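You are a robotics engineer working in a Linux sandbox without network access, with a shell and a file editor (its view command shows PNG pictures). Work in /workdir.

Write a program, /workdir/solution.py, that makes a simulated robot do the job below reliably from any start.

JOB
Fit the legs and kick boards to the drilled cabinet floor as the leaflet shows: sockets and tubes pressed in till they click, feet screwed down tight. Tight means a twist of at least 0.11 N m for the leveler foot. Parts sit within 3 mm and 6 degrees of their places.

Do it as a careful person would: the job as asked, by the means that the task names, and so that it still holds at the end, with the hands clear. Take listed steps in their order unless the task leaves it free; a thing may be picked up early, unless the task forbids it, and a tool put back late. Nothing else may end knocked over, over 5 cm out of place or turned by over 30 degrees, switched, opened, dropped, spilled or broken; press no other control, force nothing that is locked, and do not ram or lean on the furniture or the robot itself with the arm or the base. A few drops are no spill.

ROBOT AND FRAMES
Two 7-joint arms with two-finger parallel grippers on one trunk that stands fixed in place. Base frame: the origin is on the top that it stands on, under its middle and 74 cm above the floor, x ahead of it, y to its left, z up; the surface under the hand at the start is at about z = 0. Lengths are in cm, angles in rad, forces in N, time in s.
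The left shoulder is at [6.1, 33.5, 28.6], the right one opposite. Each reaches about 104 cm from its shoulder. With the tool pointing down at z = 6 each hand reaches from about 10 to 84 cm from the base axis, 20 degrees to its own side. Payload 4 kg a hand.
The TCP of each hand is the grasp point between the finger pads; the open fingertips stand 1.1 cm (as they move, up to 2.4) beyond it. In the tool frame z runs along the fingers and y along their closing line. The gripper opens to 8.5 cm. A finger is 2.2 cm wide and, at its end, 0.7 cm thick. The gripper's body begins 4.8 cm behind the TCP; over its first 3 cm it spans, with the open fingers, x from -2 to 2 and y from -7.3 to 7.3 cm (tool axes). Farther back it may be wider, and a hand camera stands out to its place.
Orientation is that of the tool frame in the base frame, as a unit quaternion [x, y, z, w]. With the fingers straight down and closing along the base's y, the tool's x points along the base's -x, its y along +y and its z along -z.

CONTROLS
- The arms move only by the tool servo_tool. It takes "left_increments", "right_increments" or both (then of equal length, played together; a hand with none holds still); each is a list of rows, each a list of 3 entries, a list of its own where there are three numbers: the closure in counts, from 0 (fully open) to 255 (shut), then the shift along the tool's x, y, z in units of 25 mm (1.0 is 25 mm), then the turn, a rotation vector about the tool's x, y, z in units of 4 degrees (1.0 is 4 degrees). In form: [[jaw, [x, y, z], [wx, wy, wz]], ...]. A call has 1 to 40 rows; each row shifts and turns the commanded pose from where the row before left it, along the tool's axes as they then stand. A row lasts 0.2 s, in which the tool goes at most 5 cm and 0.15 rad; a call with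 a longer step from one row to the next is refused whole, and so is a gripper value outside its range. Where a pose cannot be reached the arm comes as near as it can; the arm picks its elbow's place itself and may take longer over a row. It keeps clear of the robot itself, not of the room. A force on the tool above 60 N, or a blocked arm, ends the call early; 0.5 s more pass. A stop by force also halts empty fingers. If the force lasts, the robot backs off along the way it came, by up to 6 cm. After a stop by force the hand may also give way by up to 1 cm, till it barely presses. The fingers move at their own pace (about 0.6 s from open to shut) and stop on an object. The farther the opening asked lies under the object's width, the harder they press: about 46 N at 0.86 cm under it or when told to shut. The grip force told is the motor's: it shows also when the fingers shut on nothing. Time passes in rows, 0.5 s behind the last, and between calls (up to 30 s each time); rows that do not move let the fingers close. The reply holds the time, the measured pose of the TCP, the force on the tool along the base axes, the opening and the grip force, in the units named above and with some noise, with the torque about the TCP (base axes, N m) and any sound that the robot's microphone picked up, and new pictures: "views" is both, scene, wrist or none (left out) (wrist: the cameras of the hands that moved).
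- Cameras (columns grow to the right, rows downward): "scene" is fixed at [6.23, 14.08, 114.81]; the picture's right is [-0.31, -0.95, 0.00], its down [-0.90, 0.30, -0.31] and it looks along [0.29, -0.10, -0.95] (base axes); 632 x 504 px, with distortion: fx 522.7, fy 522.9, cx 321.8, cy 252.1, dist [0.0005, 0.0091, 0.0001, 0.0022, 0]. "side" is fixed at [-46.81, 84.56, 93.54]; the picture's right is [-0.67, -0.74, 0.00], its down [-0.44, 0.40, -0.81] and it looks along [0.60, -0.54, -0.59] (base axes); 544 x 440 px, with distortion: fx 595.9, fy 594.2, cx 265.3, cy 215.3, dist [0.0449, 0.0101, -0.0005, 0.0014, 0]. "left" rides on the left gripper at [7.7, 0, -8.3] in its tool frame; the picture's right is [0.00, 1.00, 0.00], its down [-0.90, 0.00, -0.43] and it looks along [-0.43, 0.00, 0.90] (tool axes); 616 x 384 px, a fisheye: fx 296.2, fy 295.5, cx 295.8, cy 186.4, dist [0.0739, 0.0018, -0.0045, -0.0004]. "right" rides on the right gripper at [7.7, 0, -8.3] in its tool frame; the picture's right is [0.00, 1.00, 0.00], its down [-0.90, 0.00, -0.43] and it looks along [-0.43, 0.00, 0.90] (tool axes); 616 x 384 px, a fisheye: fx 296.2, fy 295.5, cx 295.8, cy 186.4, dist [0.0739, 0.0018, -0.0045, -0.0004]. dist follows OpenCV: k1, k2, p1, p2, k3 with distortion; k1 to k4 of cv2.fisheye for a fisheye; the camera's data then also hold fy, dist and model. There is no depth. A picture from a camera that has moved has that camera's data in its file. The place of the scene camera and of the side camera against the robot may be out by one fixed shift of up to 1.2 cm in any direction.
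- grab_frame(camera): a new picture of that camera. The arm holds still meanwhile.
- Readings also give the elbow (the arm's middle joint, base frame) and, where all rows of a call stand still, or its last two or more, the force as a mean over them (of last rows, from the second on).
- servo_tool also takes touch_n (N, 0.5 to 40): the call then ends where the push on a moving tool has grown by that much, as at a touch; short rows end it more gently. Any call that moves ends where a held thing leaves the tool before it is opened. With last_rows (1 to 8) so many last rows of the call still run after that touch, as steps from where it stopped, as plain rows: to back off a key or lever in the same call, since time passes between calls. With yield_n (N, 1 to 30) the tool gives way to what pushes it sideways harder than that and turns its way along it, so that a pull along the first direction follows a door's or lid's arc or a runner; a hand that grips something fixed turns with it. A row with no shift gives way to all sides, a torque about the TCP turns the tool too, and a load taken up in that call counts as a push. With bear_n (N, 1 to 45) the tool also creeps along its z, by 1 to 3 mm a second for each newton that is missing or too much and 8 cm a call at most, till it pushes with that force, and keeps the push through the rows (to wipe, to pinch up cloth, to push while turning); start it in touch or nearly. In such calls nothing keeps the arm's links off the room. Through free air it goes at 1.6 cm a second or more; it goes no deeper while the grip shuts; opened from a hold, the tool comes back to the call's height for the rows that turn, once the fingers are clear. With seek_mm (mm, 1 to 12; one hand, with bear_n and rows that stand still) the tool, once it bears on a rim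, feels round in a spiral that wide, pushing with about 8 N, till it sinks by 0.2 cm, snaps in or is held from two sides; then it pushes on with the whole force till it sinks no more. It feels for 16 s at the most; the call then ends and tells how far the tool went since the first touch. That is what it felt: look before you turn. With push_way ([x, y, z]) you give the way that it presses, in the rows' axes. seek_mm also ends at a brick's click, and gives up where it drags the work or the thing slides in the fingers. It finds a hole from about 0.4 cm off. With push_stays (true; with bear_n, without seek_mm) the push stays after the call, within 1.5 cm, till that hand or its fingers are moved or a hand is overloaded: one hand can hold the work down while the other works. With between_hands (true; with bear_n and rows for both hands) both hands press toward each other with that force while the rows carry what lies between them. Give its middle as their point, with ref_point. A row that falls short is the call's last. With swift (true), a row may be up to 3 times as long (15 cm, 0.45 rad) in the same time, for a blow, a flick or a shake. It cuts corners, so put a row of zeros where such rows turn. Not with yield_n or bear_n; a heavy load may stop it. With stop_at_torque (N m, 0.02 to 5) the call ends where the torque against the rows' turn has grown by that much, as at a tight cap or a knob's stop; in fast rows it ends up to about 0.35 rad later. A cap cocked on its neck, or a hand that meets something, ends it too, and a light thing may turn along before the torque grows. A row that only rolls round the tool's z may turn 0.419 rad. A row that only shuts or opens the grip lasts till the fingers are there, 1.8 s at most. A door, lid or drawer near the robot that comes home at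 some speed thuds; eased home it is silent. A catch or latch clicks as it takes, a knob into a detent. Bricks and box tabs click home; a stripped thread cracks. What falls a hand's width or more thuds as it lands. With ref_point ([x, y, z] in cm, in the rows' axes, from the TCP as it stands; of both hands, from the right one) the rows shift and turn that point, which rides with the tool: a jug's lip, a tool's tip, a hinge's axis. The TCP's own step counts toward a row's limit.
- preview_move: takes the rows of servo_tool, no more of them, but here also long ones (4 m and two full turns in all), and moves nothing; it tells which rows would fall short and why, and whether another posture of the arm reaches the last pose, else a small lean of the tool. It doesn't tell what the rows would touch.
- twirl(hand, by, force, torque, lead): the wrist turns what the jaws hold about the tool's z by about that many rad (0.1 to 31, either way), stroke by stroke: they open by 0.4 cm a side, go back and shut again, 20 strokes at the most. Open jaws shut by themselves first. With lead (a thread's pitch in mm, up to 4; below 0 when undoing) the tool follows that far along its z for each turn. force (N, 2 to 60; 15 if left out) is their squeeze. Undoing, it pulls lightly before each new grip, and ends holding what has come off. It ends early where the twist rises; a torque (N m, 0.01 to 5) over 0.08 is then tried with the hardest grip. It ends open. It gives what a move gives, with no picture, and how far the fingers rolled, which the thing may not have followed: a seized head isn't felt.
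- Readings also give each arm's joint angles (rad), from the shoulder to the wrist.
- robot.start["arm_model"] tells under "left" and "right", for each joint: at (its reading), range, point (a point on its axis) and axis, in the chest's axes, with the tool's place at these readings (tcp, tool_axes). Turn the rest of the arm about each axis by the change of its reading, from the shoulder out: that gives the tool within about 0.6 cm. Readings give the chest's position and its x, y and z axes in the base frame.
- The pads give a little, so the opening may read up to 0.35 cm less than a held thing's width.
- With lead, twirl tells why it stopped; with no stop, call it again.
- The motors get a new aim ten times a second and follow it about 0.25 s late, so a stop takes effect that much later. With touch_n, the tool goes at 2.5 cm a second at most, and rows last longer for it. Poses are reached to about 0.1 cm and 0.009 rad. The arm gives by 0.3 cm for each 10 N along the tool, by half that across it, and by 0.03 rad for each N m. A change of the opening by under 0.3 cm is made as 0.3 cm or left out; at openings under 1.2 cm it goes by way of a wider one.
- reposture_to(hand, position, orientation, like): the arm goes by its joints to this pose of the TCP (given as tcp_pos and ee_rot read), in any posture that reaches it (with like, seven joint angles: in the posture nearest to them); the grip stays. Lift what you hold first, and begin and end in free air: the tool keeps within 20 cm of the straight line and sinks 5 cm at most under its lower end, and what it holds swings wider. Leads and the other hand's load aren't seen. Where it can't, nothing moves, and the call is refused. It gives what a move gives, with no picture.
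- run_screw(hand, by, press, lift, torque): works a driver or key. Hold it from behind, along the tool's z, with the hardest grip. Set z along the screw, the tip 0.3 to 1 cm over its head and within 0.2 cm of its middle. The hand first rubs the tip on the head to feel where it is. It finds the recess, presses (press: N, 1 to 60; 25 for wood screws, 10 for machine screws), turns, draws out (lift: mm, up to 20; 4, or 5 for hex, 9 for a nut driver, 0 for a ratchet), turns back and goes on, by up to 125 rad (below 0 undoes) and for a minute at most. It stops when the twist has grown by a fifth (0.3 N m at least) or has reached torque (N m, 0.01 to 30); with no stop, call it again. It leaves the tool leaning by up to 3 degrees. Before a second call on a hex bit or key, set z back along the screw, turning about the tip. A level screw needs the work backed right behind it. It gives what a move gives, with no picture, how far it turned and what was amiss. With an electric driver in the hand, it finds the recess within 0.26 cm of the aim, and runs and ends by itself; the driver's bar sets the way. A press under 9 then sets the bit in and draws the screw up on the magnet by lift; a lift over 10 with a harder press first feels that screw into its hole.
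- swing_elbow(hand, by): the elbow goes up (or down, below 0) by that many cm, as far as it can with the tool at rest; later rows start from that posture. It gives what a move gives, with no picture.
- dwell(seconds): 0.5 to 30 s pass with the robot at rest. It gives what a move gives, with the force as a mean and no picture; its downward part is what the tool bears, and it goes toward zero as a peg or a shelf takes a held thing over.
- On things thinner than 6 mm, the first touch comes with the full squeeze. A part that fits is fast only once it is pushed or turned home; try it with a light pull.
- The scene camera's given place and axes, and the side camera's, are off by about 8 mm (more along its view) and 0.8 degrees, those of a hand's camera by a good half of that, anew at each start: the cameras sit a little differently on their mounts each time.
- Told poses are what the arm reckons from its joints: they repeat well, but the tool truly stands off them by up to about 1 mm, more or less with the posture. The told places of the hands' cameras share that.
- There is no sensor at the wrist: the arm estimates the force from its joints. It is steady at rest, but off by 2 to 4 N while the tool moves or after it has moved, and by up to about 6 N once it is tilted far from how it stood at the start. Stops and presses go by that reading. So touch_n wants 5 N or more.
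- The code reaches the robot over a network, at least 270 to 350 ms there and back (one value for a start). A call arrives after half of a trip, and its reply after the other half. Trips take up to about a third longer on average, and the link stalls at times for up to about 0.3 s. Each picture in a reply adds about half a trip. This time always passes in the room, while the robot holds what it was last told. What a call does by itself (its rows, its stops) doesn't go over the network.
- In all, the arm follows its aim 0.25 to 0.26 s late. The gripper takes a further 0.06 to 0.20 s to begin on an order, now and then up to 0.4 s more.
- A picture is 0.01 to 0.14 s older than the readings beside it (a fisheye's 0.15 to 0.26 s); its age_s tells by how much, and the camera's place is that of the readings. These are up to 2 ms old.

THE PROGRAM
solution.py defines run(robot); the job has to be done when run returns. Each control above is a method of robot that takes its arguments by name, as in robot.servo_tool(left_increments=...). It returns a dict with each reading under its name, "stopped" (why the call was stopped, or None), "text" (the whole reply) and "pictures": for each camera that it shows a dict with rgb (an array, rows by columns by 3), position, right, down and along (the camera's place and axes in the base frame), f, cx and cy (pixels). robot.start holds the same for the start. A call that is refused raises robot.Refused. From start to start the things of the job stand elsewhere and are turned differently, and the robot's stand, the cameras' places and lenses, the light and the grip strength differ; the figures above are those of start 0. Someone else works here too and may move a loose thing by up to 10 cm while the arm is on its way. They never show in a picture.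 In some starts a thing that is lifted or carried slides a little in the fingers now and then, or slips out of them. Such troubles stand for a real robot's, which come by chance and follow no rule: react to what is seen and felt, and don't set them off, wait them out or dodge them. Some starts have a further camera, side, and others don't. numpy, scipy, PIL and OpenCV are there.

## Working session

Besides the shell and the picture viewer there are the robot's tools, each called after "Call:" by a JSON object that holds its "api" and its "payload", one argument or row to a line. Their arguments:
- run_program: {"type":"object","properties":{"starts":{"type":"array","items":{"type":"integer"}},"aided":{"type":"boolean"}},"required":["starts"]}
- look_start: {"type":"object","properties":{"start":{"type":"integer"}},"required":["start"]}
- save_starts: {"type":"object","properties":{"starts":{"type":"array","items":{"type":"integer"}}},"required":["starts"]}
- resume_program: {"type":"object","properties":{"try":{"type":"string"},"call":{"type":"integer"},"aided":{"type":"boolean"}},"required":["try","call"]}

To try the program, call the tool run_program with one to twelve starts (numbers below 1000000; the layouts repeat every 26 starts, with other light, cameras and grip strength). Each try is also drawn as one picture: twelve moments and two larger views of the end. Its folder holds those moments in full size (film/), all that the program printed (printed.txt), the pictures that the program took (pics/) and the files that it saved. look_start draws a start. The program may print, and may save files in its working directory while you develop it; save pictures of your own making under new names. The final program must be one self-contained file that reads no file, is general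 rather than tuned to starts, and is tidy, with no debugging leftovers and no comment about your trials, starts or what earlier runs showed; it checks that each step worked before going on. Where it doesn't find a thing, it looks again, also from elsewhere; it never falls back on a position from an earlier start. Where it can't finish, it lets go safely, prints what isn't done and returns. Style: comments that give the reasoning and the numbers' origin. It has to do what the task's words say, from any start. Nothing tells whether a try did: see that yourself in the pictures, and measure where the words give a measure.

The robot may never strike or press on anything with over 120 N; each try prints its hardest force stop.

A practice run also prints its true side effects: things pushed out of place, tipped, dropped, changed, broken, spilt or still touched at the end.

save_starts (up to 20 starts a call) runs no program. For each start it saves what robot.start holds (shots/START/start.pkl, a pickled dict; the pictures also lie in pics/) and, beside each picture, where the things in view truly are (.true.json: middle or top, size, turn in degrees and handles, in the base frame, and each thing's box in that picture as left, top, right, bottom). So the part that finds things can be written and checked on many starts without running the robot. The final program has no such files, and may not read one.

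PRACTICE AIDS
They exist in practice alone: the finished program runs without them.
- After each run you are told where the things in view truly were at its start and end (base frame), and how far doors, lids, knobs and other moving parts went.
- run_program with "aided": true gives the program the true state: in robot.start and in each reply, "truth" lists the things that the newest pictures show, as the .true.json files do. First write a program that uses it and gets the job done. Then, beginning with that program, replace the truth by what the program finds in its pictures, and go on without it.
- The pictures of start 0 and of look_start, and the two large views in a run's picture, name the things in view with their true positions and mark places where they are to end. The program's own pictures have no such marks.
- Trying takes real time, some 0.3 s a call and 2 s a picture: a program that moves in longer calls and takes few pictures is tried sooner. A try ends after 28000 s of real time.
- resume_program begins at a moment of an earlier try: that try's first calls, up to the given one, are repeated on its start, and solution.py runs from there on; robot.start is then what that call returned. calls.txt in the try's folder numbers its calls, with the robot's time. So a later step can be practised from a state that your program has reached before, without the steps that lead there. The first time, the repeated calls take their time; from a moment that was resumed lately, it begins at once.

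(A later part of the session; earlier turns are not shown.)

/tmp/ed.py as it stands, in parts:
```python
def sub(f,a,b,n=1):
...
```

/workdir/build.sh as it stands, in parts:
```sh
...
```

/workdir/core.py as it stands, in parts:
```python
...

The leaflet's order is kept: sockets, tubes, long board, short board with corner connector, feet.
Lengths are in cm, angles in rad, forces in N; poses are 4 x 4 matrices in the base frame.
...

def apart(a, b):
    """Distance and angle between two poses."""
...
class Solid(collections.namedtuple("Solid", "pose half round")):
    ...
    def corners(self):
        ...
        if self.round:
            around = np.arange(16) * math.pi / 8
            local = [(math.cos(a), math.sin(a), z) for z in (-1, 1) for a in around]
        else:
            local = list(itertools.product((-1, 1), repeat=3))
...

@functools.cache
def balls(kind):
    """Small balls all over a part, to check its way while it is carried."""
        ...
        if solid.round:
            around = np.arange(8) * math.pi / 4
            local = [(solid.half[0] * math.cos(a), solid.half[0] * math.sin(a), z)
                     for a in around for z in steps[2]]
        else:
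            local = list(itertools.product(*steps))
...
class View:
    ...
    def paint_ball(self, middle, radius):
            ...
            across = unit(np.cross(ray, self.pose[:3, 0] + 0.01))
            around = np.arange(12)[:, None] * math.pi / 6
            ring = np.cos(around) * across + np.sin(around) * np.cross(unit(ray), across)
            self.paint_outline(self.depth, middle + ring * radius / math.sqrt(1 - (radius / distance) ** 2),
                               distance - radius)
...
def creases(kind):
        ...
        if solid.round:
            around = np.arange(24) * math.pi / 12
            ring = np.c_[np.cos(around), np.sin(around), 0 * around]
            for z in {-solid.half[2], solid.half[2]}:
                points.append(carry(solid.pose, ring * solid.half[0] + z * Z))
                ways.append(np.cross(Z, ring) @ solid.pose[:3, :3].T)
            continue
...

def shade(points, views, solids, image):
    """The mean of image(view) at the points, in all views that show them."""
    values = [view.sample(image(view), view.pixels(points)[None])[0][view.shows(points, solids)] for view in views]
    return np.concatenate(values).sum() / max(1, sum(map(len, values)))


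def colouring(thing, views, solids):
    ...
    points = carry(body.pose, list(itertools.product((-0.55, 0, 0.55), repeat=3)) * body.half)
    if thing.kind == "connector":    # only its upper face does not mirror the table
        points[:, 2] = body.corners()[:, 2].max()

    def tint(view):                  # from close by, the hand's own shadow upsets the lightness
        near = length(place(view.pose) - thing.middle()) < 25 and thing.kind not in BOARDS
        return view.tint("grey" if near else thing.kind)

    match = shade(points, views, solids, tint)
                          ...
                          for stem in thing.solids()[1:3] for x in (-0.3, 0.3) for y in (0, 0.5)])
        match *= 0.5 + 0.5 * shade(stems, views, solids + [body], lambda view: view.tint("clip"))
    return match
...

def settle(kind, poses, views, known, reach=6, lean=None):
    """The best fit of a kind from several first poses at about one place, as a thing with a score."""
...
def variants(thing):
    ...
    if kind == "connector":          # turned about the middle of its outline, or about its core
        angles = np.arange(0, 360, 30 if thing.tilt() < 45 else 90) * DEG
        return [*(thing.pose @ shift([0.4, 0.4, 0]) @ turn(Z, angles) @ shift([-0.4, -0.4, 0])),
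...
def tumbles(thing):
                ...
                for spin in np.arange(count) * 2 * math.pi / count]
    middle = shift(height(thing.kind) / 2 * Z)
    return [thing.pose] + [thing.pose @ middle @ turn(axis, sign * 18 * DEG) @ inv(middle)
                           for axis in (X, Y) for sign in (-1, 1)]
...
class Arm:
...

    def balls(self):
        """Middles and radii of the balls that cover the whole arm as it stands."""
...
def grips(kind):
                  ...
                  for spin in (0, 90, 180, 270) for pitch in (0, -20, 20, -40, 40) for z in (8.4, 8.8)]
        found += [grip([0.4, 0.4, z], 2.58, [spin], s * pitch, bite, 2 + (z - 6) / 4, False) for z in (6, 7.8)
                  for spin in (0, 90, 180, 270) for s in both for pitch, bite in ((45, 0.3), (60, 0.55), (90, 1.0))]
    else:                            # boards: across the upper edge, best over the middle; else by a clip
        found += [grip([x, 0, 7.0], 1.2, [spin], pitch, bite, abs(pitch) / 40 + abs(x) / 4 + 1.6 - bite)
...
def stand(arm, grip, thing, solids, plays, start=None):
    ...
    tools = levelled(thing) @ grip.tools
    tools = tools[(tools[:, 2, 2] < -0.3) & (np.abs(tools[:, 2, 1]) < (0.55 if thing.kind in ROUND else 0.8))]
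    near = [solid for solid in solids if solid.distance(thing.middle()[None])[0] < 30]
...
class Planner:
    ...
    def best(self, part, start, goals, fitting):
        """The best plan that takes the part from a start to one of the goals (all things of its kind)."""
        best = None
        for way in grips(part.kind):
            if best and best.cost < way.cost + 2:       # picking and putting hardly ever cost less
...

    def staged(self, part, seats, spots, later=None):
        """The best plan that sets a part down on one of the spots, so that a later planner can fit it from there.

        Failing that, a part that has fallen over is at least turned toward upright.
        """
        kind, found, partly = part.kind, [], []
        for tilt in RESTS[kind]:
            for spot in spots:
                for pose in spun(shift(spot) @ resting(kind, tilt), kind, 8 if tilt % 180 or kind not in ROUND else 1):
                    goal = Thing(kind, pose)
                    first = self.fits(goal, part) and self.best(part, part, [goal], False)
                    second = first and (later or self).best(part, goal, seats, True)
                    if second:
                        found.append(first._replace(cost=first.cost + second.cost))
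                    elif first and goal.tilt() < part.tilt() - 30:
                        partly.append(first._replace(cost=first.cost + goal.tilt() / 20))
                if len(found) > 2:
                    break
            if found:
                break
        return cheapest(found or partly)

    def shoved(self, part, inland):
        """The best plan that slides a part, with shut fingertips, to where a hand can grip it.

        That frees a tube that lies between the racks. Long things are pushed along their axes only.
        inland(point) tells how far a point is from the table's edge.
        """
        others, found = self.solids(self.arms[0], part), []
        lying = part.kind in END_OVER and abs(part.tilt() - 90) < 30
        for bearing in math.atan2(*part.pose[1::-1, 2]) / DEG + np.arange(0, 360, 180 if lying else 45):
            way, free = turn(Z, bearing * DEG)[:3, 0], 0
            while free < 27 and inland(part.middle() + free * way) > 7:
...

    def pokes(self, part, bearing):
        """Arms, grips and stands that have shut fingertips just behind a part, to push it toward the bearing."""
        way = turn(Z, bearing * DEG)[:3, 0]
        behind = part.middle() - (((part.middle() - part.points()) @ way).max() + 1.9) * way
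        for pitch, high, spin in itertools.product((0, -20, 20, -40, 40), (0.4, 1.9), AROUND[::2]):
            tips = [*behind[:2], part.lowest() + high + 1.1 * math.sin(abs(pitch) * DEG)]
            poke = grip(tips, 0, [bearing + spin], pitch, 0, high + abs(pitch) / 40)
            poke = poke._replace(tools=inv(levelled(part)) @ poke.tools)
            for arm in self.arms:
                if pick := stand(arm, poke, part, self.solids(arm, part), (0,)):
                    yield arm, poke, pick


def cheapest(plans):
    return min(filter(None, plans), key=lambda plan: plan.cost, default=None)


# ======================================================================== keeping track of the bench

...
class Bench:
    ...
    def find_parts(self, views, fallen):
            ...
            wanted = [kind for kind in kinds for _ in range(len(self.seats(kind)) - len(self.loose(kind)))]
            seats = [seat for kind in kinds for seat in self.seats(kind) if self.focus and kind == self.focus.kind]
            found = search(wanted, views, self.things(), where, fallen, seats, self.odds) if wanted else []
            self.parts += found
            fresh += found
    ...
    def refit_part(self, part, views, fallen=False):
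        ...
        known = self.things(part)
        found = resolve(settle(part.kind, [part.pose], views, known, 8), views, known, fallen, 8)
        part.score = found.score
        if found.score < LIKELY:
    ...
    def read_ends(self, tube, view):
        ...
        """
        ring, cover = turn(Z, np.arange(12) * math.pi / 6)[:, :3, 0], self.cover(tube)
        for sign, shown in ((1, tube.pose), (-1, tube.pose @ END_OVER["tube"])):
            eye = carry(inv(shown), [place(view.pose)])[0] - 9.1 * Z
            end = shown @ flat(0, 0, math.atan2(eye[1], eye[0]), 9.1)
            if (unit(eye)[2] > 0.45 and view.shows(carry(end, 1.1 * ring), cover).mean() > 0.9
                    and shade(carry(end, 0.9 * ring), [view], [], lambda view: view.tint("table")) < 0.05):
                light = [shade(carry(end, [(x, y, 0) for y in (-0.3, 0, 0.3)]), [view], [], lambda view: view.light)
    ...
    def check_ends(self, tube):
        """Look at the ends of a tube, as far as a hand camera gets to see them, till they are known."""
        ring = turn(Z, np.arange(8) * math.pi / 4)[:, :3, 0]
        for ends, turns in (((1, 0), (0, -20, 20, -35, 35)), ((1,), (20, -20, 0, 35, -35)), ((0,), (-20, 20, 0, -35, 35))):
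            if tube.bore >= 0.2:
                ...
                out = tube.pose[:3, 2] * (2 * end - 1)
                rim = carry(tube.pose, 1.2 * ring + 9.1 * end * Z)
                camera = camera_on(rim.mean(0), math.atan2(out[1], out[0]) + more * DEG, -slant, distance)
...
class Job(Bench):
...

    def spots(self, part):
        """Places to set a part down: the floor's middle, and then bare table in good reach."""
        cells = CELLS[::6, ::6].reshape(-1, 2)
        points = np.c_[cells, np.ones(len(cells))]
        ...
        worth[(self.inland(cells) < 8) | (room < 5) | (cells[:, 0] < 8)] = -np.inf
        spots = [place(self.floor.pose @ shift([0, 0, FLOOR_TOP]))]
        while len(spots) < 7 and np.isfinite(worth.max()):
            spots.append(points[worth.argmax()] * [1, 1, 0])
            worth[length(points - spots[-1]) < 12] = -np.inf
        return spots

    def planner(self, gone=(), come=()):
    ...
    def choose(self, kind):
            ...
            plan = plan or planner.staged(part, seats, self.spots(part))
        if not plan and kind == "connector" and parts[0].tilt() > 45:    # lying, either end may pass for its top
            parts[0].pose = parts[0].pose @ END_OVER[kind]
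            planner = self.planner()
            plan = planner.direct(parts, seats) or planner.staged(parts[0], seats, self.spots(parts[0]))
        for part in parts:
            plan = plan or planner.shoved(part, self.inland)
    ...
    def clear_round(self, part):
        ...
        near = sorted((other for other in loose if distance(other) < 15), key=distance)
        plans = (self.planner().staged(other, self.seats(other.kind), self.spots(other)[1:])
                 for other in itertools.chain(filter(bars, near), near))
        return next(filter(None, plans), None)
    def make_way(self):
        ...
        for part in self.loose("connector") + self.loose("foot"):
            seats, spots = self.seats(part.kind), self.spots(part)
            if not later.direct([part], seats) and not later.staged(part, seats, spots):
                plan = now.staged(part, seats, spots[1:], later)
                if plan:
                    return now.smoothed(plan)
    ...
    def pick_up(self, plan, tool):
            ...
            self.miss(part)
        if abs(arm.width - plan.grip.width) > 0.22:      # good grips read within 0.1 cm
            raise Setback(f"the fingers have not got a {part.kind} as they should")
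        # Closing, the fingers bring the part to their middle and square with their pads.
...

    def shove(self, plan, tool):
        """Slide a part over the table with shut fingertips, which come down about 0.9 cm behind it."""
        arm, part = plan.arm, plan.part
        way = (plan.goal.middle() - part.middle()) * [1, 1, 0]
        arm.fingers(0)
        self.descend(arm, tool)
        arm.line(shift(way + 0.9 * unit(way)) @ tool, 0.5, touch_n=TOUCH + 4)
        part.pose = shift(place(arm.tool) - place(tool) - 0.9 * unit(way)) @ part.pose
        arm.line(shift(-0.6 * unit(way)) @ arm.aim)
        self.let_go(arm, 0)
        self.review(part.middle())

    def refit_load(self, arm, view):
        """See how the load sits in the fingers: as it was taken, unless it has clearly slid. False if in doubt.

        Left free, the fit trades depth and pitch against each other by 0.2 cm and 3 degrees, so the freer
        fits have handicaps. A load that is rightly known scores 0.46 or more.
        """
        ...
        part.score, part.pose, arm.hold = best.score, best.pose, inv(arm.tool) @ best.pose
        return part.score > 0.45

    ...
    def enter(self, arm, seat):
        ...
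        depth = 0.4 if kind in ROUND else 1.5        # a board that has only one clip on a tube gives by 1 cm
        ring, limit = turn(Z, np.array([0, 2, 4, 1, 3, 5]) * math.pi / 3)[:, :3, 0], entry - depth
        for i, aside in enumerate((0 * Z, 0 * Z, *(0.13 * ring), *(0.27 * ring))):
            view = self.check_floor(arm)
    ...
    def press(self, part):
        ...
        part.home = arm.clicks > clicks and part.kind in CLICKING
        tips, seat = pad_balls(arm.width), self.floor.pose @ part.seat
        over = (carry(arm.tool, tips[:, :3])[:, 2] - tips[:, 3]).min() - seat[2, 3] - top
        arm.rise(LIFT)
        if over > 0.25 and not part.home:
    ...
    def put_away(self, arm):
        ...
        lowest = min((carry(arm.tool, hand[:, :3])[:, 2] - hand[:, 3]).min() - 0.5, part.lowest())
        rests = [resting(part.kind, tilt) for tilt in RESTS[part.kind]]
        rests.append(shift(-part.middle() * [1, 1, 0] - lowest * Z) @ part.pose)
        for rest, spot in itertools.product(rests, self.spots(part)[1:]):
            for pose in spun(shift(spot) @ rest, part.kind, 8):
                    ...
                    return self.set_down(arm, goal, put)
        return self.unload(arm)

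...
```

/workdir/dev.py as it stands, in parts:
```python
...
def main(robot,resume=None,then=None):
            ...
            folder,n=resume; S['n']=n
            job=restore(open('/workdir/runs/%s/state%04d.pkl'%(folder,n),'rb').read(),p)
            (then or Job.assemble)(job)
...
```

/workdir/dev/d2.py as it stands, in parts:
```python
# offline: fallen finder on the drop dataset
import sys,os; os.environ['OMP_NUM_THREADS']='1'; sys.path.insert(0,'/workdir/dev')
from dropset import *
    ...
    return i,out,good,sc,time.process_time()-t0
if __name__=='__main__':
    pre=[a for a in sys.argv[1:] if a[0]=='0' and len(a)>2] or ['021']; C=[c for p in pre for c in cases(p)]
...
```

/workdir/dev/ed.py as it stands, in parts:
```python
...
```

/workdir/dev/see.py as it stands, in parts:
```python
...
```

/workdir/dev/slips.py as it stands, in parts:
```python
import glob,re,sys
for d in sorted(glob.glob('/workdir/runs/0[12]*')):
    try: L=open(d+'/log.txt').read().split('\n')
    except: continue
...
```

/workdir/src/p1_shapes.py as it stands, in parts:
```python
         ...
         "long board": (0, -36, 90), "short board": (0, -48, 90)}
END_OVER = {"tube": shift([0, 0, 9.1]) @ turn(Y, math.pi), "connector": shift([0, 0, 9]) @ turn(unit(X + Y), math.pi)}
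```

View /workdir/v/a.png

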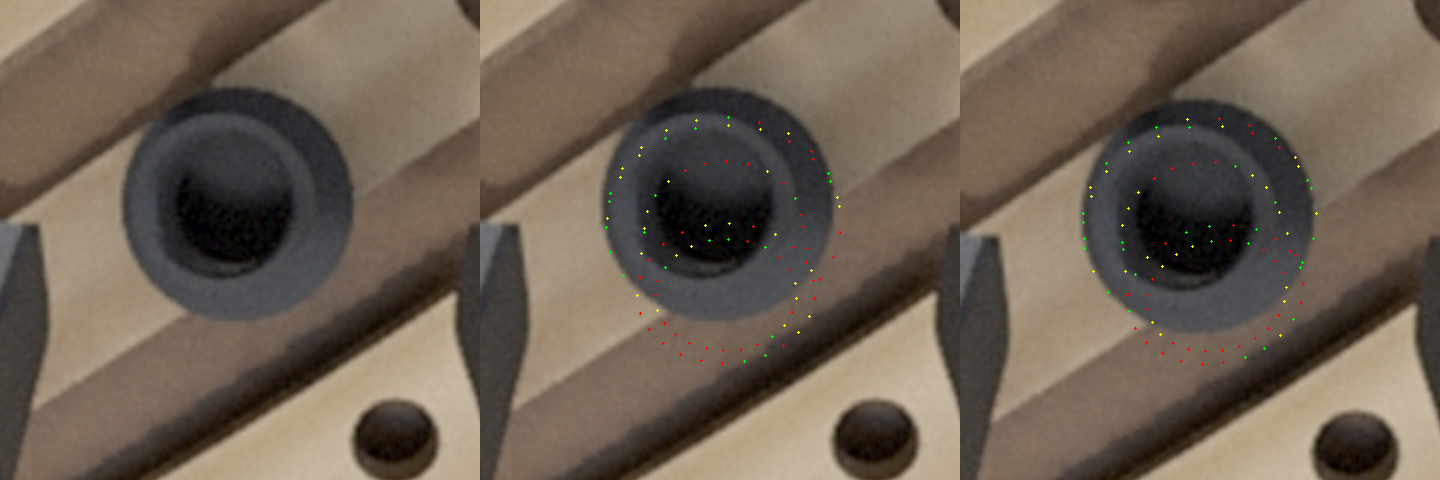

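```bash
cd /workdir && python3 - <<'EOF'
exec(open('/workdir/dev/ed.py').read())
# colours cannot veto a close fit
sub('p3','''    if thing.kind == "connector":    # only its upper face does not mirror the table
        points[:, 2] = body.corners()[:, 2].max()

    def tint(view):                  # from close by, the hand's own shadow upsets the lightness
        near = length(place(view.pose) - thing.middle()) < 25 and thing.kind not in BOARDS
        return view.tint("grey" if near else thing.kind)
''','''    if thing.kind == "connector" and abs(thing.tilt() % 90 - 45) > 30:      # its sides mirror the table
        points[:, 2] = body.corners()[:, 2].max()

    def tint(view):                  # from close by edges tell enough, and the hand's shadow upsets the colours
        near = length(place(view.pose) - thing.middle()) < 25 and thing.kind not in BOARDS
        return 0.5 + 0.5 * view.tint("grey") if near else view.tint(thing.kind)
''')
sub('p3','angles = np.arange(0, 360, 30 if thing.tilt() < 45 else 90) * DEG','angles = np.arange(0, 360, 30 if thing.tilt() < 20 else 45) * DEG')
# connector grips
sub('p5','''        found += [grip([0.4, 0.4, z], 2.58, [spin], s * pitch, bite, 2 + (z - 6) / 4, False) for z in (6, 7.8)
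                  for spin in (0, 90, 180, 270) for s in both for pitch, bite in ((45, 0.3), (60, 0.55), (90, 1.0))]
''','''        # Lying, it is 2.6 to 3.7 cm wide, by the face that it lies on.
        found += [grip([0.3, 0.3, z], 3.15, [spin], s * pitch, bite, 2 + abs(z - 6) / 4, False) for z in (6, 7.8, 4.5)
                  for spin in AROUND[::3] for s in both for pitch, bite in ((45, 0.3), (57, 0.5), (70, 0.7), (90, 1.0))]
''')
sub('p7','''        if abs(arm.width - plan.grip.width) > 0.22:      # good grips read within 0.1 cm
''','''        # Good grips read within 0.1 cm, but the face that the connector lies on is hard to tell.
        if abs(arm.width - plan.grip.width) > (0.7 if part.kind == "connector" and not plan.grip.fits else 0.22):
''')
sub('p7','''fits have handicaps. A load that is rightly known scores 0.46 or more.''','''fits have handicaps. A load that is rightly known scores 0.4 or more.''')
sub('p7','return part.score > 0.45','return part.score > 0.37')
# hints
sub('p6','''            seats = [seat for kind in kinds for seat in self.seats(kind) if self.focus and kind == self.focus.kind]
            found = search(wanted, views, self.things(), where, fallen, seats, self.odds) if wanted else []
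''','''            hints = [self.focus, *self.seats(self.focus.kind)] if self.focus and self.focus.kind in kinds else []
            found = search(wanted, views, self.things(), where, fallen, hints, self.odds) if wanted else []
''')
sub('p6','''        found = resolve(settle(part.kind, [part.pose], views, known, 8), views, known, fallen, 8)
''','''        found = settle(part.kind, [part.pose], views, known, 8)
        if found.score < SURE:       # it may be further off than its edges are looked for
            found = settle(part.kind, [found.pose, *(shift(0.8 * ring(6)) @ part.pose)], views, known, 8)
        found = resolve(found, views, known, fallen, 8)
''')
sub('p1','''def apart(a, b):''','''def ring(count):
    """So many points on the level unit circle."""
    return turn(Z, np.arange(count) * 2 * math.pi / count)[:, :3, 0]


def apart(a, b):''')
sub('p1','''            around = np.arange(16) * math.pi / 8
            local = [(math.cos(a), math.sin(a), z) for z in (-1, 1) for a in around]
''','''            local = np.vstack([ring(16) - Z, ring(16) + Z])
''')
sub('p1','''            around = np.arange(8) * math.pi / 4
            local = [(solid.half[0] * math.cos(a), solid.half[0] * math.sin(a), z)
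                     for a in around for z in steps[2]]
''','''            local = [solid.half[0] * out + z * Z for out in ring(8) for z in steps[2]]
''')
sub('p1','''def ring(count):''','''@functools.cache
def ring(count):''')
sub('p3','''            around = np.arange(12)[:, None] * math.pi / 6
            ring = np.cos(around) * across + np.sin(around) * np.cross(unit(ray), across)
            self.paint_outline(self.depth, middle + ring * radius''','''            rim = ring(12)[:, :2] @ [across, np.cross(unit(ray), across)]
            self.paint_outline(self.depth, middle + rim * radius''')
sub('p3','''            around = np.arange(24) * math.pi / 12
            ring = np.c_[np.cos(around), np.sin(around), 0 * around]
''','')
sub('p3','carry(solid.pose, ring * solid.half[0] + z * Z)','carry(solid.pose, ring(24) * solid.half[0] + z * Z)')
sub('p3','np.cross(Z, ring) @','np.cross(Z, ring(24)) @')
sub('p6','''        ring, cover = turn(Z, np.arange(12) * math.pi / 6)[:, :3, 0], self.cover(tube)
''','''        cover = self.cover(tube)
''')
sub('p6','1.1 * ring)','1.1 * ring(12))'); sub('p6','0.9 * ring)','0.9 * ring(12))')
sub('p6','''        ring = turn(Z, np.arange(8) * math.pi / 4)[:, :3, 0]
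''','')
sub('p6','1.2 * ring +','1.2 * ring(8) +')
sub('p7','''        ring, limit = turn(Z, np.array([0, 2, 4, 1, 3, 5]) * math.pi / 3)[:, :3, 0], entry - depth
        for i, aside in enumerate((0 * Z, 0 * Z, *(0.13 * ring), *(0.27 * ring))):''','''        sides, limit = ring(6)[[0, 2, 4, 1, 3, 5]], entry - depth
        for i, aside in enumerate((0 * Z, 0 * Z, *(0.13 * sides), *(0.27 * sides))):''')
# set neighbours well aside
sub('p7','''        plans = (self.planner().staged(other, self.seats(other.kind), self.spots(other)[1:])
''','''        plans = (self.planner().staged(other, self.seats(other.kind), self.spots(other, part))
''')
sub('p7','''    def spots(self, part):
        """Places to set a part down: the floor's middle, and then bare table in good reach."""
''','''    def spots(self, part, shun=None):
        """Places to set a part down: the floor's middle, and then bare table in good reach, well off what it shuns."""
''')
sub('p7','''        spots = [place(self.floor.pose @ shift([0, 0, FLOOR_TOP]))]
        while len(spots) < 7 and np.isfinite(worth.max()):
            spots.append(points[worth.argmax()] * [1, 1, 0])
            worth[length(points - spots[-1]) < 12] = -np.inf
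        return spots
''','''        if shun:
            worth[shun.body().distance(points) < (8 if shun is self.floor else 20)] = -np.inf
        spots = [] if shun else [place(self.floor.pose @ shift([0, 0, FLOOR_TOP]))]
        while len(spots) < 7 and np.isfinite(worth.max()):
            spots.append(points[worth.argmax()] * [1, 1, 0])
            worth[length(points - spots[-1]) < 12] = -np.inf
        return spots
''')
sub('p7','''            seats, spots = self.seats(part.kind), self.spots(part)
            if not later.direct([part], seats) and not later.staged(part, seats, spots):
                plan = now.staged(part, seats, spots[1:], later)
''','''            seats = self.seats(part.kind)
            if not later.direct([part], seats) and not later.staged(part, seats, self.spots(part)):
                plan = now.staged(part, seats, self.spots(part, self.floor), later)
''')
sub('p7','self.spots(part)[1:]','self.spots(part, self.floor)')
# dragging from on top
span('p5','    def pokes(self, part, bearing):','def cheapest','''    def pokes(self, part, bearing):
        """Arms, grips and stands that have shut fingertips just behind a part, to push it toward the bearing.

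        Where there is no room behind it, they go just over it, to drag it.
        """
        way, points = turn(Z, bearing * DEG)[:3, 0], part.points()
        behind = (part.middle() - (((part.middle() - points) @ way).max() + 1.9) * way) * [1, 1, 0]
        places = [(behind + (part.lowest() + high) * Z, high) for high in (0.4, 1.9)]
        places.append((points[points[:, 2] > points[:, 2].max() - 0.3].mean(0) + 0.8 * Z, 8))
        for (tips, cost), pitch, spin in itertools.product(places, (0, -20, 20, -40, 40), AROUND[::2]):
            poke = grip(tips + 1.1 * math.sin(abs(pitch) * DEG) * Z, 0, [bearing + spin], pitch, 0, cost + abs(pitch) / 40)
            poke = poke._replace(tools=inv(levelled(part)) @ poke.tools)
            for arm in self.arms:
                if pick := stand(arm, poke, part, self.solids(arm, part), (0,)):
                    yield arm, poke, pick


''')
span('p7','    def shove(self, plan, tool):','        self.let_go(arm, 0)','''    def shove(self, plan, tool):
        """Slide a part with shut fingertips, which come down about 0.9 cm behind it, or else on top of it."""
        arm, part = plan.arm, plan.part
        way = (plan.goal.middle() - part.middle()) * [1, 1, 0]
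        arm.fingers(0)
        self.descend(arm, tool)
        slack = 0.9 * unit(way) * (arm.tips() < part.points()[:, 2].max())
        if not slack.any():
            arm.line(shift(-1.5 * Z) @ tool, 0.15, touch_n=TOUCH)
        start = arm.aim
        arm.line(shift(way + slack) @ start, 0.5, touch_n=TOUCH + 4)
        part.pose = shift(place(arm.tool) - place(start) - slack) @ part.pose
        arm.line(shift(-0.7 * slack) @ arm.aim)
''')
sub('p4','''    def balls(self):''','''    def tips(self):
        """The height of the lowest fingertip."""
        pads = pad_balls(self.width)
        return (carry(self.tool, pads[:, :3])[:, 2] - pads[:, 3]).min()

    def balls(self):''')
sub('p7','''        tips, seat = pad_balls(arm.width), self.floor.pose @ part.seat
        over = (carry(arm.tool, tips[:, :3])[:, 2] - tips[:, 3]).min() - seat[2, 3] - top
''','''        seat = self.floor.pose @ part.seat
        over = arm.tips() - seat[2, 3] - top
''')
EOF
./build.sh; grep -n "ring" core.py | grep -v "ring(\|bearing\|colouring\|spring\|during\|bring\|Bring\|string" ; cat > dev/p6.py <<'EOF'
# offline: planner on parts that have fallen at random. args: kind n seed
import sys,os; os.environ['OMP_NUM_THREADS']='1'; sys.path.insert(0,'/workdir')
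from devlib import *
import time,re, multiprocessing as mp
def states(kind):
    out=[]
    for d in sorted(glob.glob('/workdir/runs/0[12]*')):
        if d.split('/')[-1][:3] not in ('019','022','023','024','025'): continue
        seen=set(); L=open(d+'/log.txt').read()
        ns=re.findall(r'== checkpoint (\d+) %s t'%kind,L.split('Giving')[0])
        if ns: out.append((d,[int(n) for n in ns[:1 if kind not in ROUND else 3]]))
    return out
def make(kind,seed):
    dice=np.random.default_rng(seed); St=states(kind)
    while True:
        d,ns=St[dice.integers(len(St))]; job=patch(pickle.load(open('%s/state%04d.pkl'%(d,ns[dice.integers(len(ns))]),'rb')))
        if not job.loose(kind) or not job.seats(kind) or any(a.load for a in job.arms): continue
        p=job.loose(kind)[dice.integers(len(job.loose(kind)))]; seat=job.seats(kind)[0]
        for a in job.arms: a.q=a.parked
        for _ in range(30):
            c=p.middle()+(seat.middle()-p.middle())*dice.random()*(dice.random()<.45)+dice.normal(0,6,3); c[2]=0
            tilt=dice.choice({'socket':(0,29,29,109.5,180),'foot':(0,49,49,180,180),'tube':(90,),'connector':(90,),'long board':(0,-36,90),'short board':(0,-48,90)}[kind])
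            pose=shift(c)@turn(Z,dice.uniform(0,7))@resting(kind,tilt,dice.choice((0,90,180,270,-45)) if kind=='connector' else 0)
            if kind=='tube' and dice.random()<.5: pose=pose@END_OVER['tube']
            t=Thing(kind,pose); on=job.floor.body().distance(c[None]+Z)[0]<-.5
            if on: t.pose=shift(1.8*Z)@pose
            sol=solids_of(job.things(p))+job.blocks+POST+COLUMNS['left']+COLUMNS['right']
            pts=t.points(); 
            if min(s.distance(pts[pts[:,2]>t.lowest()+.2]).min() for s in sol)>0 and job.inland(c)>3:
                p.pose=t.pose; p.tried=[]; p.bore=1
                others=[u for u in job.loose(kind) if u is not p]
                # the others of its kind are fitted first, but for the last seat
                for u,s in zip(others,job.seats(kind)[1:]): u.seat=s.seat; u.pose=job.floor.pose@s.seat; u.home=True
                return job,p,d.split('/')[-1],on
def one(a):
    kind,seed=a; job,p,d,on=make(kind,seed); t0=time.process_time(); out='%d %s %s t%.0f%s:'%(seed,d,p.middle()[:2].round(),p.tilt(),' ONFLOOR'*int(on))
    for i in range(6):
        try: plan=job.choose(kind)
        except Setback as e: return False,out+' NOPLAN',i,time.process_time()-t0
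        if plan.goal.seat is not None: return True,out,i,time.process_time()-t0
        out+=' %s(%s %.0f)'%('stage' if plan.put else 'drag' if plan.grip.cost>=8 else 'shove',plan.part.kind[:4],plan.goal.tilt()); plan.part.pose=plan.goal.pose
    return False,out+' LOOP',6,time.process_time()-t0
if __name__=='__main__':
    kind=sys.argv[1].replace('_',' '); seeds=range(int(sys.argv[2])) if len(sys.argv)==3 else [int(x) for x in sys.argv[3:]]
    with mp.Pool(2) as P: R=P.map(one,[(kind,s) for s in seeds],1)
    for ok,out,n,t in R:
        if not ok or n>2 or len(R)<8: print('ok ' if ok else 'BAD',out,'%.0fs'%t)
    print(kind,sum(r[0] for r in R),'of',len(R),'steps',np.bincount([r[2] for r in R]),'cpu mean %.0f max %.0f'%(np.mean([r[3] for r in R]),max(r[3] for r in R)))
EOF
timeout 560 python3 dev/p6.py foot 40
```

```text
838:        for solid in SHAPES[other.kind][:1 if other.kind in BOARDS else None]:       # clips are open rings
1887:                    print(f"In clearing up: {trouble}.")
BAD 5 022_start215 [ 38. -34.] t180: NOPLAN 1s
BAD 7 022_start221 [ 28. -35.] t180: NOPLAN 0s
BAD 12 022_start210 [ 50. -36.] t180: NOPLAN 0s
BAD 15 022_start221 [ 29. -27.] t180: NOPLAN 0s
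BAD 18 022_start221 [ 47. -31.] t180: NOPLAN 0s
BAD 19 022_start210 [ 47. -28.] t180: NOPLAN 0s
BAD 22 022_start215 [ 53. -38.] t180: NOPLAN 0s
BAD 24 019_start4 [ 41. -20.] t180: NOPLAN 0s
BAD 29 022_start221 [ 29. -26.] t49: NOPLAN 12s
BAD 38 019_start24 [ 41. -26.] t180: NOPLAN 0s
foot 30 of 40 steps [28 11  1] cpu mean 2 max 33
```

```bash
cd /workdir && python3 - <<'EOF'
exec(open('/workdir/dev/ed.py').read())
sub('/workdir/dev/p6.py','''            if on: t.pose=shift(1.8*Z)@pose
''','''            if on: t.pose=shift(1.8*Z)@pose
            for s in job.racks.solids():
                if s.distance(c[None]+.5*Z)[0]<1.8 and not on and dice.random()<.7: t.pose=shift(2*s.half[2]*Z)@pose
''')
sub('/workdir/dev/p6.py',"min(s.distance(pts[pts[:,2]>t.lowest()+.2]).min() for s in sol)>0","min(s.distance(np.vstack([pts,(pts+t.middle())/2])+.15*Z).min() for s in sol)>0 and footing(t,job.things(p))>.9")
sub('/workdir/dev/p6.py',"p.middle()[:2].round()","p.middle().round()")
EOF
(timeout 280 python3 dev/p6.py foot 60; timeout 280 python3 dev/p6.py socket 60)
```

```text
foot 60 of 60 steps [37 22  1] cpu mean 2 max 32
```

```bash
cd /workdir && (timeout 570 python3 dev/p6.py socket 40)
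```

```text
BAD 11 019_start12 [ 25. -46.   2.] t180: stage(sock 110) shove(sock 110) shove(sock 110) shove(sock 110) shove(sock 110) shove(sock 110) LOOP 133s
BAD 12 022_start208 [ 36. -40.   2.] t110: shove(sock 110) shove(sock 110) shove(sock 110) shove(sock 110) shove(sock 110) shove(sock 110) LOOP 197s
BAD 30 019_start12 [ 16. -43.   2.] t110: shove(sock 110) shove(sock 110) shove(sock 110) shove(sock 110) shove(sock 110) shove(sock 110) LOOP 155s
ok  34 019_start11 [ 44. -31.   4.] t180: stage(sock 110) shove(sock 110) stage(sock 29) 41s
socket 37 of 40 steps [19  5 12  1  0  0  3] cpu mean 15 max 197
```

```bash
cd /workdir && python3 - <<'EOF'
exec(open('/workdir/dev/ed.py').read())
span('p5','    def staged(self, part, seats, spots, later=None):','    def shoved(self','''    def staged(self, part, seats, spots, later=None):
        """The best plan that sets a part down on one of the spots, so that a later planner can fit it from there.

        One that has fallen over may have to be turned toward upright there once or twice more.
        """
        kind = part.kind

        @functools.cache
        def rests(i, tilt):
            poses = spun(shift(spots[i]) @ resting(kind, tilt), kind, 8 if tilt % 180 or kind not in ROUND else 1)
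            return [goal for goal in (Thing(kind, pose) for pose in poses) if self.fits(goal, part)]

        @functools.cache
        def onward(i, goal, turns):
            if not turns:
                return (later or self).best(part, goal, seats, True)
            return self.best(part, goal, [then for tilt in RESTS[kind] if abs(tilt) < goal.tilt() - 10
                                          for then in rests(i, tilt) if onward(i, then, turns - 1)], False)

        for turns, tilt in itertools.product(range(3 if part.tilt() > 20 else 1), RESTS[kind]):
            found = []
            for i in range(len(spots) if tilt or not turns else 0):
                for goal in rests(i, tilt):
                    if (first := self.best(part, part, [goal], False)) and (second := onward(i, goal, turns)):
                        found.append(first._replace(cost=first.cost + second.cost))
                if len(found) > 2:
                    break
            if found:
                return cheapest(found)
        return None

''')
sub('p5','''        best = None
        for way in grips(part.kind):''','''        best = None
        for way in grips(part.kind) if goals else ():''')
EOF
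./build.sh; timeout 570 python3 dev/p6.py socket x 11 12 30 34
```

```text
ok  11 019_start12 [ 25. -46.   2.] t180: stage(sock 110) stage(sock 29) 8s
ok  12 022_start208 [ 36. -40.   2.] t110: stage(sock 110) stage(sock 0) 7s
ok  30 019_start12 [ 16. -43.   2.] t110: stage(sock 110) stage(sock 29) 8s
ok  34 019_start11 [ 44. -31.   4.] t180: stage(sock 110) stage(sock 29) 9s
socket 4 of 4 steps [0 0 4] cpu mean 8 max 9
```

```bash
cd /workdir && (python3 dev/p6.py socket 50; python3 dev/p6.py tube 40; python3 dev/p6.py connector 40; python3 dev/p6.py long_board 24; python3 dev/p6.py short_board 24; python3 dev/p6.py foot 100) > /tmp/p6.txt 2>&1; cat /tmp/p6.txt
```

```text
ok  40 019_start5 [23. -4.  2.] t110: shove(sock 110) stage(sock 110) stage(sock 0) 39s
socket 50 of 50 steps [24  6 19  1] cpu mean 4 max 39
tube 40 of 40 steps [30 10] cpu mean 1 max 3
BAD 1 019_start5 [18. 31.  1.] t90: NOPLAN 11s
BAD 8 022_start215 [  8. -14.   1.] t90: shove(conn 90) shove(conn 90) shove(conn 90) shove(conn 90) shove(conn 90) shove(conn 90) LOOP 82s
BAD 17 022_start215 [ 22. -24.   2.] t90: NOPLAN 7s
ok  25 019_start5 [43. 29.  2.] t90: shove(conn 90) stage(conn 90) stage(conn 0) 32s
BAD 30 019_start12 [13. 17.  1.] t90: shove(conn 90) shove(conn 90) drag(conn 90) shove(conn 90) drag(conn 90) shove(conn 90) LOOP 84s
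connector 36 of 40 steps [ 2 30  5  1  0  0  2] cpu mean 10 max 84
long board 24 of 24 steps [20  3  1] cpu mean 1 max 23
short board 24 of 24 steps [22  2] cpu mean 0 max 4
foot 100 of 100 steps [58 41  1] cpu mean 2 max 30
```

```bash
cd /workdir && python3 - <<'EOF'
exec(open('/workdir/dev/ed.py').read())
sub('p1','''END_OVER = {''','''END_OVER = {''')
open('/workdir/src/p1_shapes.py','a').write('''

@functools.cache
def layings(kind, tilt):
    """The poses of a kind at one of those tilts, turned by steps of 45 degrees; the connector has five faces."""
    rolls = (0, 90, 180, 270, -45) if kind == "connector" and tilt else (0,)
    count = 1 if kind in ROUND and tilt % 180 == 0 else 8
    return [pose for roll in rolls for pose in spun(resting(kind, tilt, roll), kind, count)]
''')
sub('p5','''            poses = spun(shift(spots[i]) @ resting(kind, tilt), kind, 8 if tilt % 180 or kind not in ROUND else 1)
            return [goal for goal in (Thing(kind, pose) for pose in poses) if self.fits(goal, part)]
''','''            goals = [Thing(kind, shift(spots[i]) @ pose) for pose in layings(kind, tilt)]
            return [goal for goal in goals if self.fits(goal, part)]
''')
sub('p5','found.append(first._replace(cost=first.cost + second.cost))','found.append(first._replace(cost=first.cost + second.cost + 10 * turns))')
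sub('p7','''        if not plan and kind == "connector" and parts[0].tilt() > 45:    # lying, either end may pass for its top
            parts[0].pose = parts[0].pose @ END_OVER[kind]
            planner = self.planner()
            plan = planner.direct(parts, seats) or planner.staged(parts[0], seats, self.spots(parts[0]))
''','''        if kind == "connector" and parts[0].tilt() > 45:     # either end may pass for its top
            pose, parts[0].pose, other = parts[0].pose, parts[0].pose @ END_OVER[kind], self.planner()
            flipped = other.direct(parts, seats) or other.staged(parts[0], seats, self.spots(parts[0]))
            if flipped and flipped is cheapest([plan, flipped]):
                return other.smoothed(flipped)
            parts[0].pose = pose
''')
span('p7','        rests = [resting(part.kind, tilt) for tilt in RESTS[part.kind]]','        return self.unload(arm)','''        rests = [layings(part.kind, tilt) for tilt in RESTS[part.kind]]
        rests.append(spun(shift(-part.middle() * [1, 1, 0] - lowest * Z) @ part.pose, part.kind, 8))
        for poses, spot in itertools.product(rests, self.spots(part, self.floor)):
            for goal in (Thing(part.kind, shift(spot) @ pose) for pose in poses):
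                if planner.fits(goal, part) and (put := planner.stand(arm, way, goal, part, PUT_PLAYS)):
                    return self.set_down(arm, goal, put)
''')
EOF
./build.sh; timeout 570 python3 dev/p6.py connector 60
```

```text
(no output)
```

```bash
cd /workdir && python3 - <<'EOF'
exec(open('/workdir/dev/ed.py').read())
sub('p5','(0.55 if thing.kind in ROUND else 0.8)','(0.8 if thing.kind in BOARDS else 0.55)')
span('p5','            found = []\n            for i in range(len(spots) if','        return None\n\n    def shoved','''            found = (first._replace(cost=first.cost + second.cost + 10 * turns)
                     for i in range(len(spots) if tilt or not turns else 0) for goal in rests(i, tilt)
                     if (first := self.best(part, part, [goal], False)) and (second := onward(i, goal, turns)))
            if plan := cheapest(itertools.islice(found, 4 if kind in ROUND else 8)):
                return plan
''')
EOF
./build.sh; time timeout 570 python3 dev/p6.py connector x 1 8 17 25 30 2
```

```text
ok  1 019_start5 [18. 31.  1.] t90: shove(conn 90) stage(conn 0) 16s
ok  8 022_start215 [  8. -14.   1.] t90: stage(conn 90) stage(conn 0) 30s
ok  17 022_start215 [ 22. -24.   2.] t90: drag(conn 90) stage(conn 0) 10s
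ok  25 019_start5 [43. 29.  2.] t90: shove(conn 90) stage(conn 90) stage(conn 0) 64s
ok  30 019_start12 [13. 17.  1.] t90: stage(conn 90) stage(conn 0) 76s
ok  2 022_start217 [-6. 27.  1.] t90: stage(conn 0) 6s
connector 6 of 6 steps [0 1 4 1] cpu mean 34 max 76
real	1m47.359s
user	3m23.280s
sys	0m0.125s
```

```bash
cd /workdir && time timeout 570 python3 dev/d2.py 022
```

```text
1 BAD connector t39 z4.3: first d 26.2 tilt 44 sc 0.63
5 BAD short board t42 z2.2: NONE
6 BAD foot t109 z12.1: first d 18.1 tilt 137 sc 0.33
17 BAD foot t90 z-71.6: first d 162.5 tilt 89 sc 0.41
24 of 28 cpu mean 15.2 max 33.7
real	3m41.008s
user	7m4.862s
sys	0m1.231s
```

```bash
cd /workdir && cat > /tmp/k.py <<'EOF'
import sys; sys.path.insert(0,'/workdir/dev')
import d2; from d2 import *
C=cases('022'); c=C[int(sys.argv[1])]; t,job,views=prepare(c); print(t['centre'],t['yaw'],t['tilt'],c['looks'][:3])
known=job.things(); kind=c['kind']
F=sorted(candidates(kind,views,known,job.inland(CELLS)>-3,8,True),key=lambda t:-t.merit()*job.odds(t)); R=[]
for i,f in enumerate(F):
    if i<3 or length(centre(f)-t['centre'])<6:
        r=resolve(f,views,known,True); R.append(r)
        print(i,centre(f).round(1),round(f.tilt()),round(f.score,2),'->',centre(r).round(1),round(r.tilt()),round(r.score,2),'merit %.1f'%r.merit(),'foot',round(footing(r,known),2),'col %.2f'%colouring(r,views,hiding(known)))
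b=min(R,key=lambda r:length(centre(r)-t['centre']))
grid([draw(v,[b],hiding(known),zoom=t['centre'],size=int(sys.argv[2]),sc=max(1,200//int(sys.argv[2]))) for v in views],3)
EOF
python3 /tmp/k.py 1 60; cp v/a.png v/b.png; python3 /tmp/k.py 5 170; python3 - <<'EOF'
import cv2,numpy as np
a,b=cv2.imread('/workdir/v/a.png'),cv2.imread('/workdir/v/b.png'); w=max(a.shape[1],b.shape[1])
cv2.imwrite('/workdir/v/a.png',np.vstack([np.pad(x,((0,0),(0,w-x.shape[1]),(0,0))) for x in (b,a)]))
EOF
```

```text
[37.4, 20.6, 4.3] -132.0 39 [67, 68, 69]
0 [38.1 18.7  4.5] 0 0.19 -> [38.1 18.1  4.5] 0 0.27 merit 3.7 foot 1.0 col 0.90
1 [33.5  0.1  1.3] 90 0.28 -> [33.5  0.1  1.3] 90 0.28 merit 2.2 foot 1.0 col 0.63
2 [34.8  2.9  3.9] 90 0.16 -> [35.6  4.3  5.4] 89 0.31 merit 3.7 foot 1.0 col 0.83
6 [36.9 17.4  3.1] 90 0.09 -> [36.9 17.2  3.1] 90 0.14 merit 1.9 foot 0.97 col 0.74
7 [37.1 20.7  3.1] 90 0.07 -> [37.3 21.2  2.9] 78 0.1 merit 1.5 foot 1.0 col 0.51
10 [37.4 24.4  1.3] 90 0.02 -> [37.8 24.1  1.2] 92 0.03 merit 0.3 foot 1.0 col 0.29
[35.2, 31.8, 2.2] -11.0 42 [75, 76, 77]
0 [34.9 30.9  1.7] 48 0.22 -> [34.9 30.9  1.7] 48 0.22 merit 3.6 foot 1.0 col 0.50
1 [39.8 29.7  2.9] 90 0.09 -> [39.8 29.7  2.9] 90 0.09 merit 1.7 foot 1.0 col 0.39
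2 [35.  29.4  4.5] 0 0.07 -> [35.8 34.1  4.5] 0 0.12 merit 2.5 foot 1.0 col 0.61
3 [34.5 30.8  2.9] 90 0.08 -> [34.5 30.8  2.9] 90 0.08 merit 1.3 foot 1.0 col 0.43
4 [29.6 31.9  1.7] 48 0.07 -> [29.8 32.5  3.3] 33 0.09 merit 1.6 foot 1.0 col 0.44
19 [39.3 34.8  2.9] 90 0.01 -> [39.2 34.6  3. ] 90 0.01 merit 0.3 foot 1.0 col 0.22
20 [32.3 36.4  3. ] 90 0.01 -> [32.4 36.2  3.5] 91 0.02 merit 0.3 foot 0.9 col 0.17
21 [38.9 33.1  1.7] 48 0.01 -> [39.2 32.9  2.4] 47 0.02 merit 0.3 foot 1.0 col 0.14
22 [32.  34.3  1.7] 48 0.01 -> [31.6 33.7  2.3] 40 0.03 merit 0.4 foot 1.0 col 0.20
```

View /workdir/v/a.png

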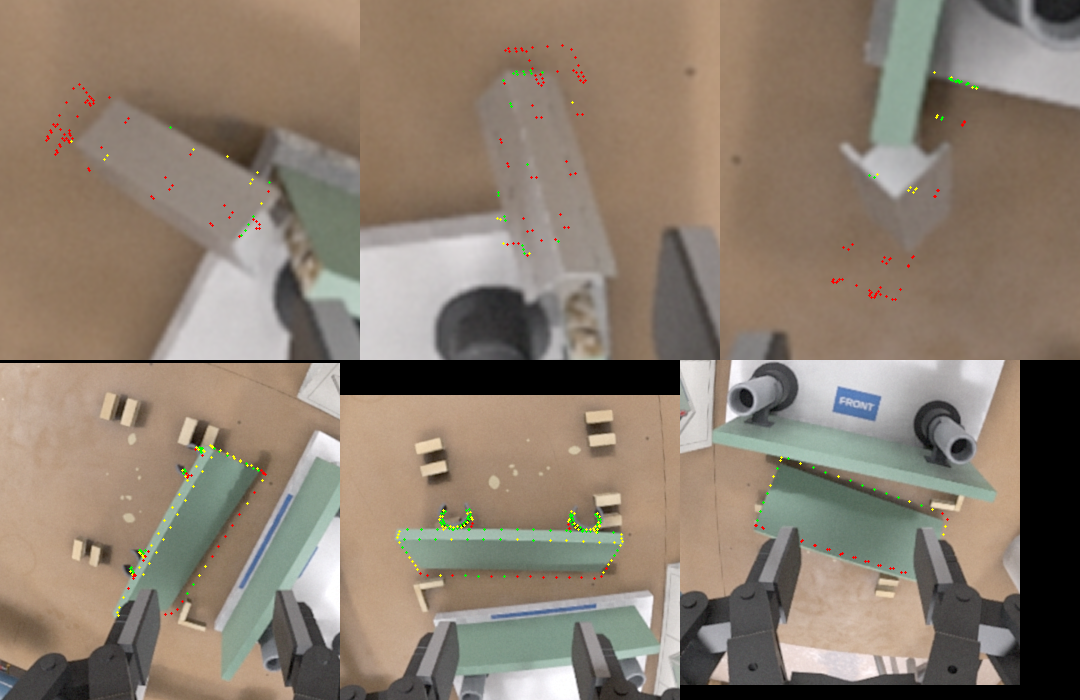

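```bash
cd /workdir && python3 - <<'EOF'
exec(open('/workdir/dev/ed.py').read())
sub('p3','''def shade(points, views, solids, image):
    """The mean of image(view) at the points, in all views that show them."""
    values = [view.sample(image(view), view.pixels(points)[None])[0][view.shows(points, solids)] for view in views]
    return np.concatenate(values).sum() / max(1, sum(map(len, values)))
''','''def shade(points, views, solids, image, unseen=0.0):
    """The mean of image(view) at the points, in all views that show them."""
    values = np.concatenate([view.sample(image(view), view.pixels(points)[None])[0][view.shows(points, solids)]
                             for view in views])
    return values.mean() if len(values) else unseen
''')
sub('p3','''lambda view: view.tint("clip"))''','''lambda view: view.tint("clip"), 0.7)''')
sub('p3','''    middle = shift(height(thing.kind) / 2 * Z)
    return [thing.pose] + [''','''    if thing.kind == "connector" and thing.tilt() < 20 and thing.score < SURE:   # only its bright top was found
        top, steps = shift([0.4, 0.4, 9]), np.arange(8) * math.pi / 4
        return [shift(place(thing.pose @ top) - 0.9 * Z) @ turn(Z, spin) @ turn(Y, 35 * DEG) @ turn(Z, roll) @ inv(top)
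                for spin in steps for roll in steps]
    middle = shift(height(thing.kind) / 2 * Z)
    return [thing.pose] + [''')
EOF
./build.sh; python3 /tmp/k.py 1 60 | head -4; python3 dev/d2.py 022 1 5 ; python3 /tmp/k.py 6 60 | head -5
```

```text
[37.4, 20.6, 4.3] -132.0 39 [67, 68, 69]
0 [38.1 18.7  4.5] 0 0.19 -> [37.4 20.6  4.3] 38 0.37 merit 4.6 foot 1.0 col 0.69
1 [33.5  0.1  1.3] 90 0.28 -> [33.5  0.1  1.3] 90 0.28 merit 2.2 foot 1.0 col 0.63
2 [34.8  2.9  3.9] 90 0.16 -> [35.6  4.3  5.4] 89 0.31 merit 3.7 foot 1.0 col 0.83
1 ok  connector t39 z4.3: first d 0.0 tilt 38 sc 0.37 | study d 0.1 tilt 38 sc 0.46
5 ok  short board t42 z2.2: first d 1.1 tilt 48 sc 0.37 | study d 0.2 tilt 41 sc 0.65
2 of 2 cpu mean 23.4 max 35.4
[46.2, -3.5, 12.1] 99.0 109 [111, 112, 113]
0 [42.8 12.4  3.5] 180 0.13 -> [42.7 12.4  4.3] 137 0.33 merit 3.9 foot 1.0 col 1.00
1 [47.5  2.8  3.5] 180 0.13 -> [47.4  2.2  4.3] 92 0.24 merit 2.6 foot 0.83 col 0.77
2 [38.6  9.6  3.5] 180 0.1 -> [39.3  9.3  4.1] 90 0.19 merit 2.2 foot 1.0 col 0.78
```

```bash
cd /workdir && python3 - <<'EOF'
exec(open('/workdir/dev/ed.py').read())
sub('p3','''def settle(kind, poses,''','''def landed(thing, known):
    """The thing as it would stand after a straight fall."""
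    falls = np.linspace(0, max(thing.lowest(), 0), 60)
    stopped = gaps(thing.points() - falls[:, None, None] * Z, 0, solids_of(known)) < 0
    return Thing(thing.kind, shift(-falls[stopped].min(initial=falls[-1]) * Z) @ thing.pose)


def settle(kind, poses,''')
sub('p6','''            hints = [self.focus, *self.seats(self.focus.kind)] if self.focus and self.focus.kind in kinds else []
''','''            hints = ([landed(self.focus, self.things()), *self.seats(self.focus.kind)]
                     if self.focus and self.focus.kind in wanted else [])
''')
EOF
./build.sh; python3 dev/d2.py 022 6 0 2; python3 dev/smoke.py
cat > solution.py <<'EOF'
import sys; sys.path.insert(0,'/workdir')
import dev, core
def run(robot): dev.main(robot, then=dev.hazard({'socket':.2,'tube':.15,'foot':.25,'long board':.3,'short board':.3,'connector':.6}))
EOF
```

```text
6 BAD foot t109 z12.1: first d 18.1 tilt 137 sc 0.33
0 ok  socket t0 z3.9: first d 0.1 tilt 0 sc 0.69 | study d 0.0 tilt 0 sc 0.70
2 ok  socket t35 z4.2: first d 0.2 tilt 35 sc 0.62 | study d 0.2 tilt 36 sc 0.61
2 of 3 cpu mean 27.5 max 34.2
undefined set()
unknown attrs set()
unused [] long lines 9
15
[('short board', np.float64(0.53)), ('long board', np.float64(0.63)), ('socket', np.float64(0.72)), ('tube', np.float64(0.72)), ('connector', np.float64(0.65)), ('foot', np.float64(0.79))] 15
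```

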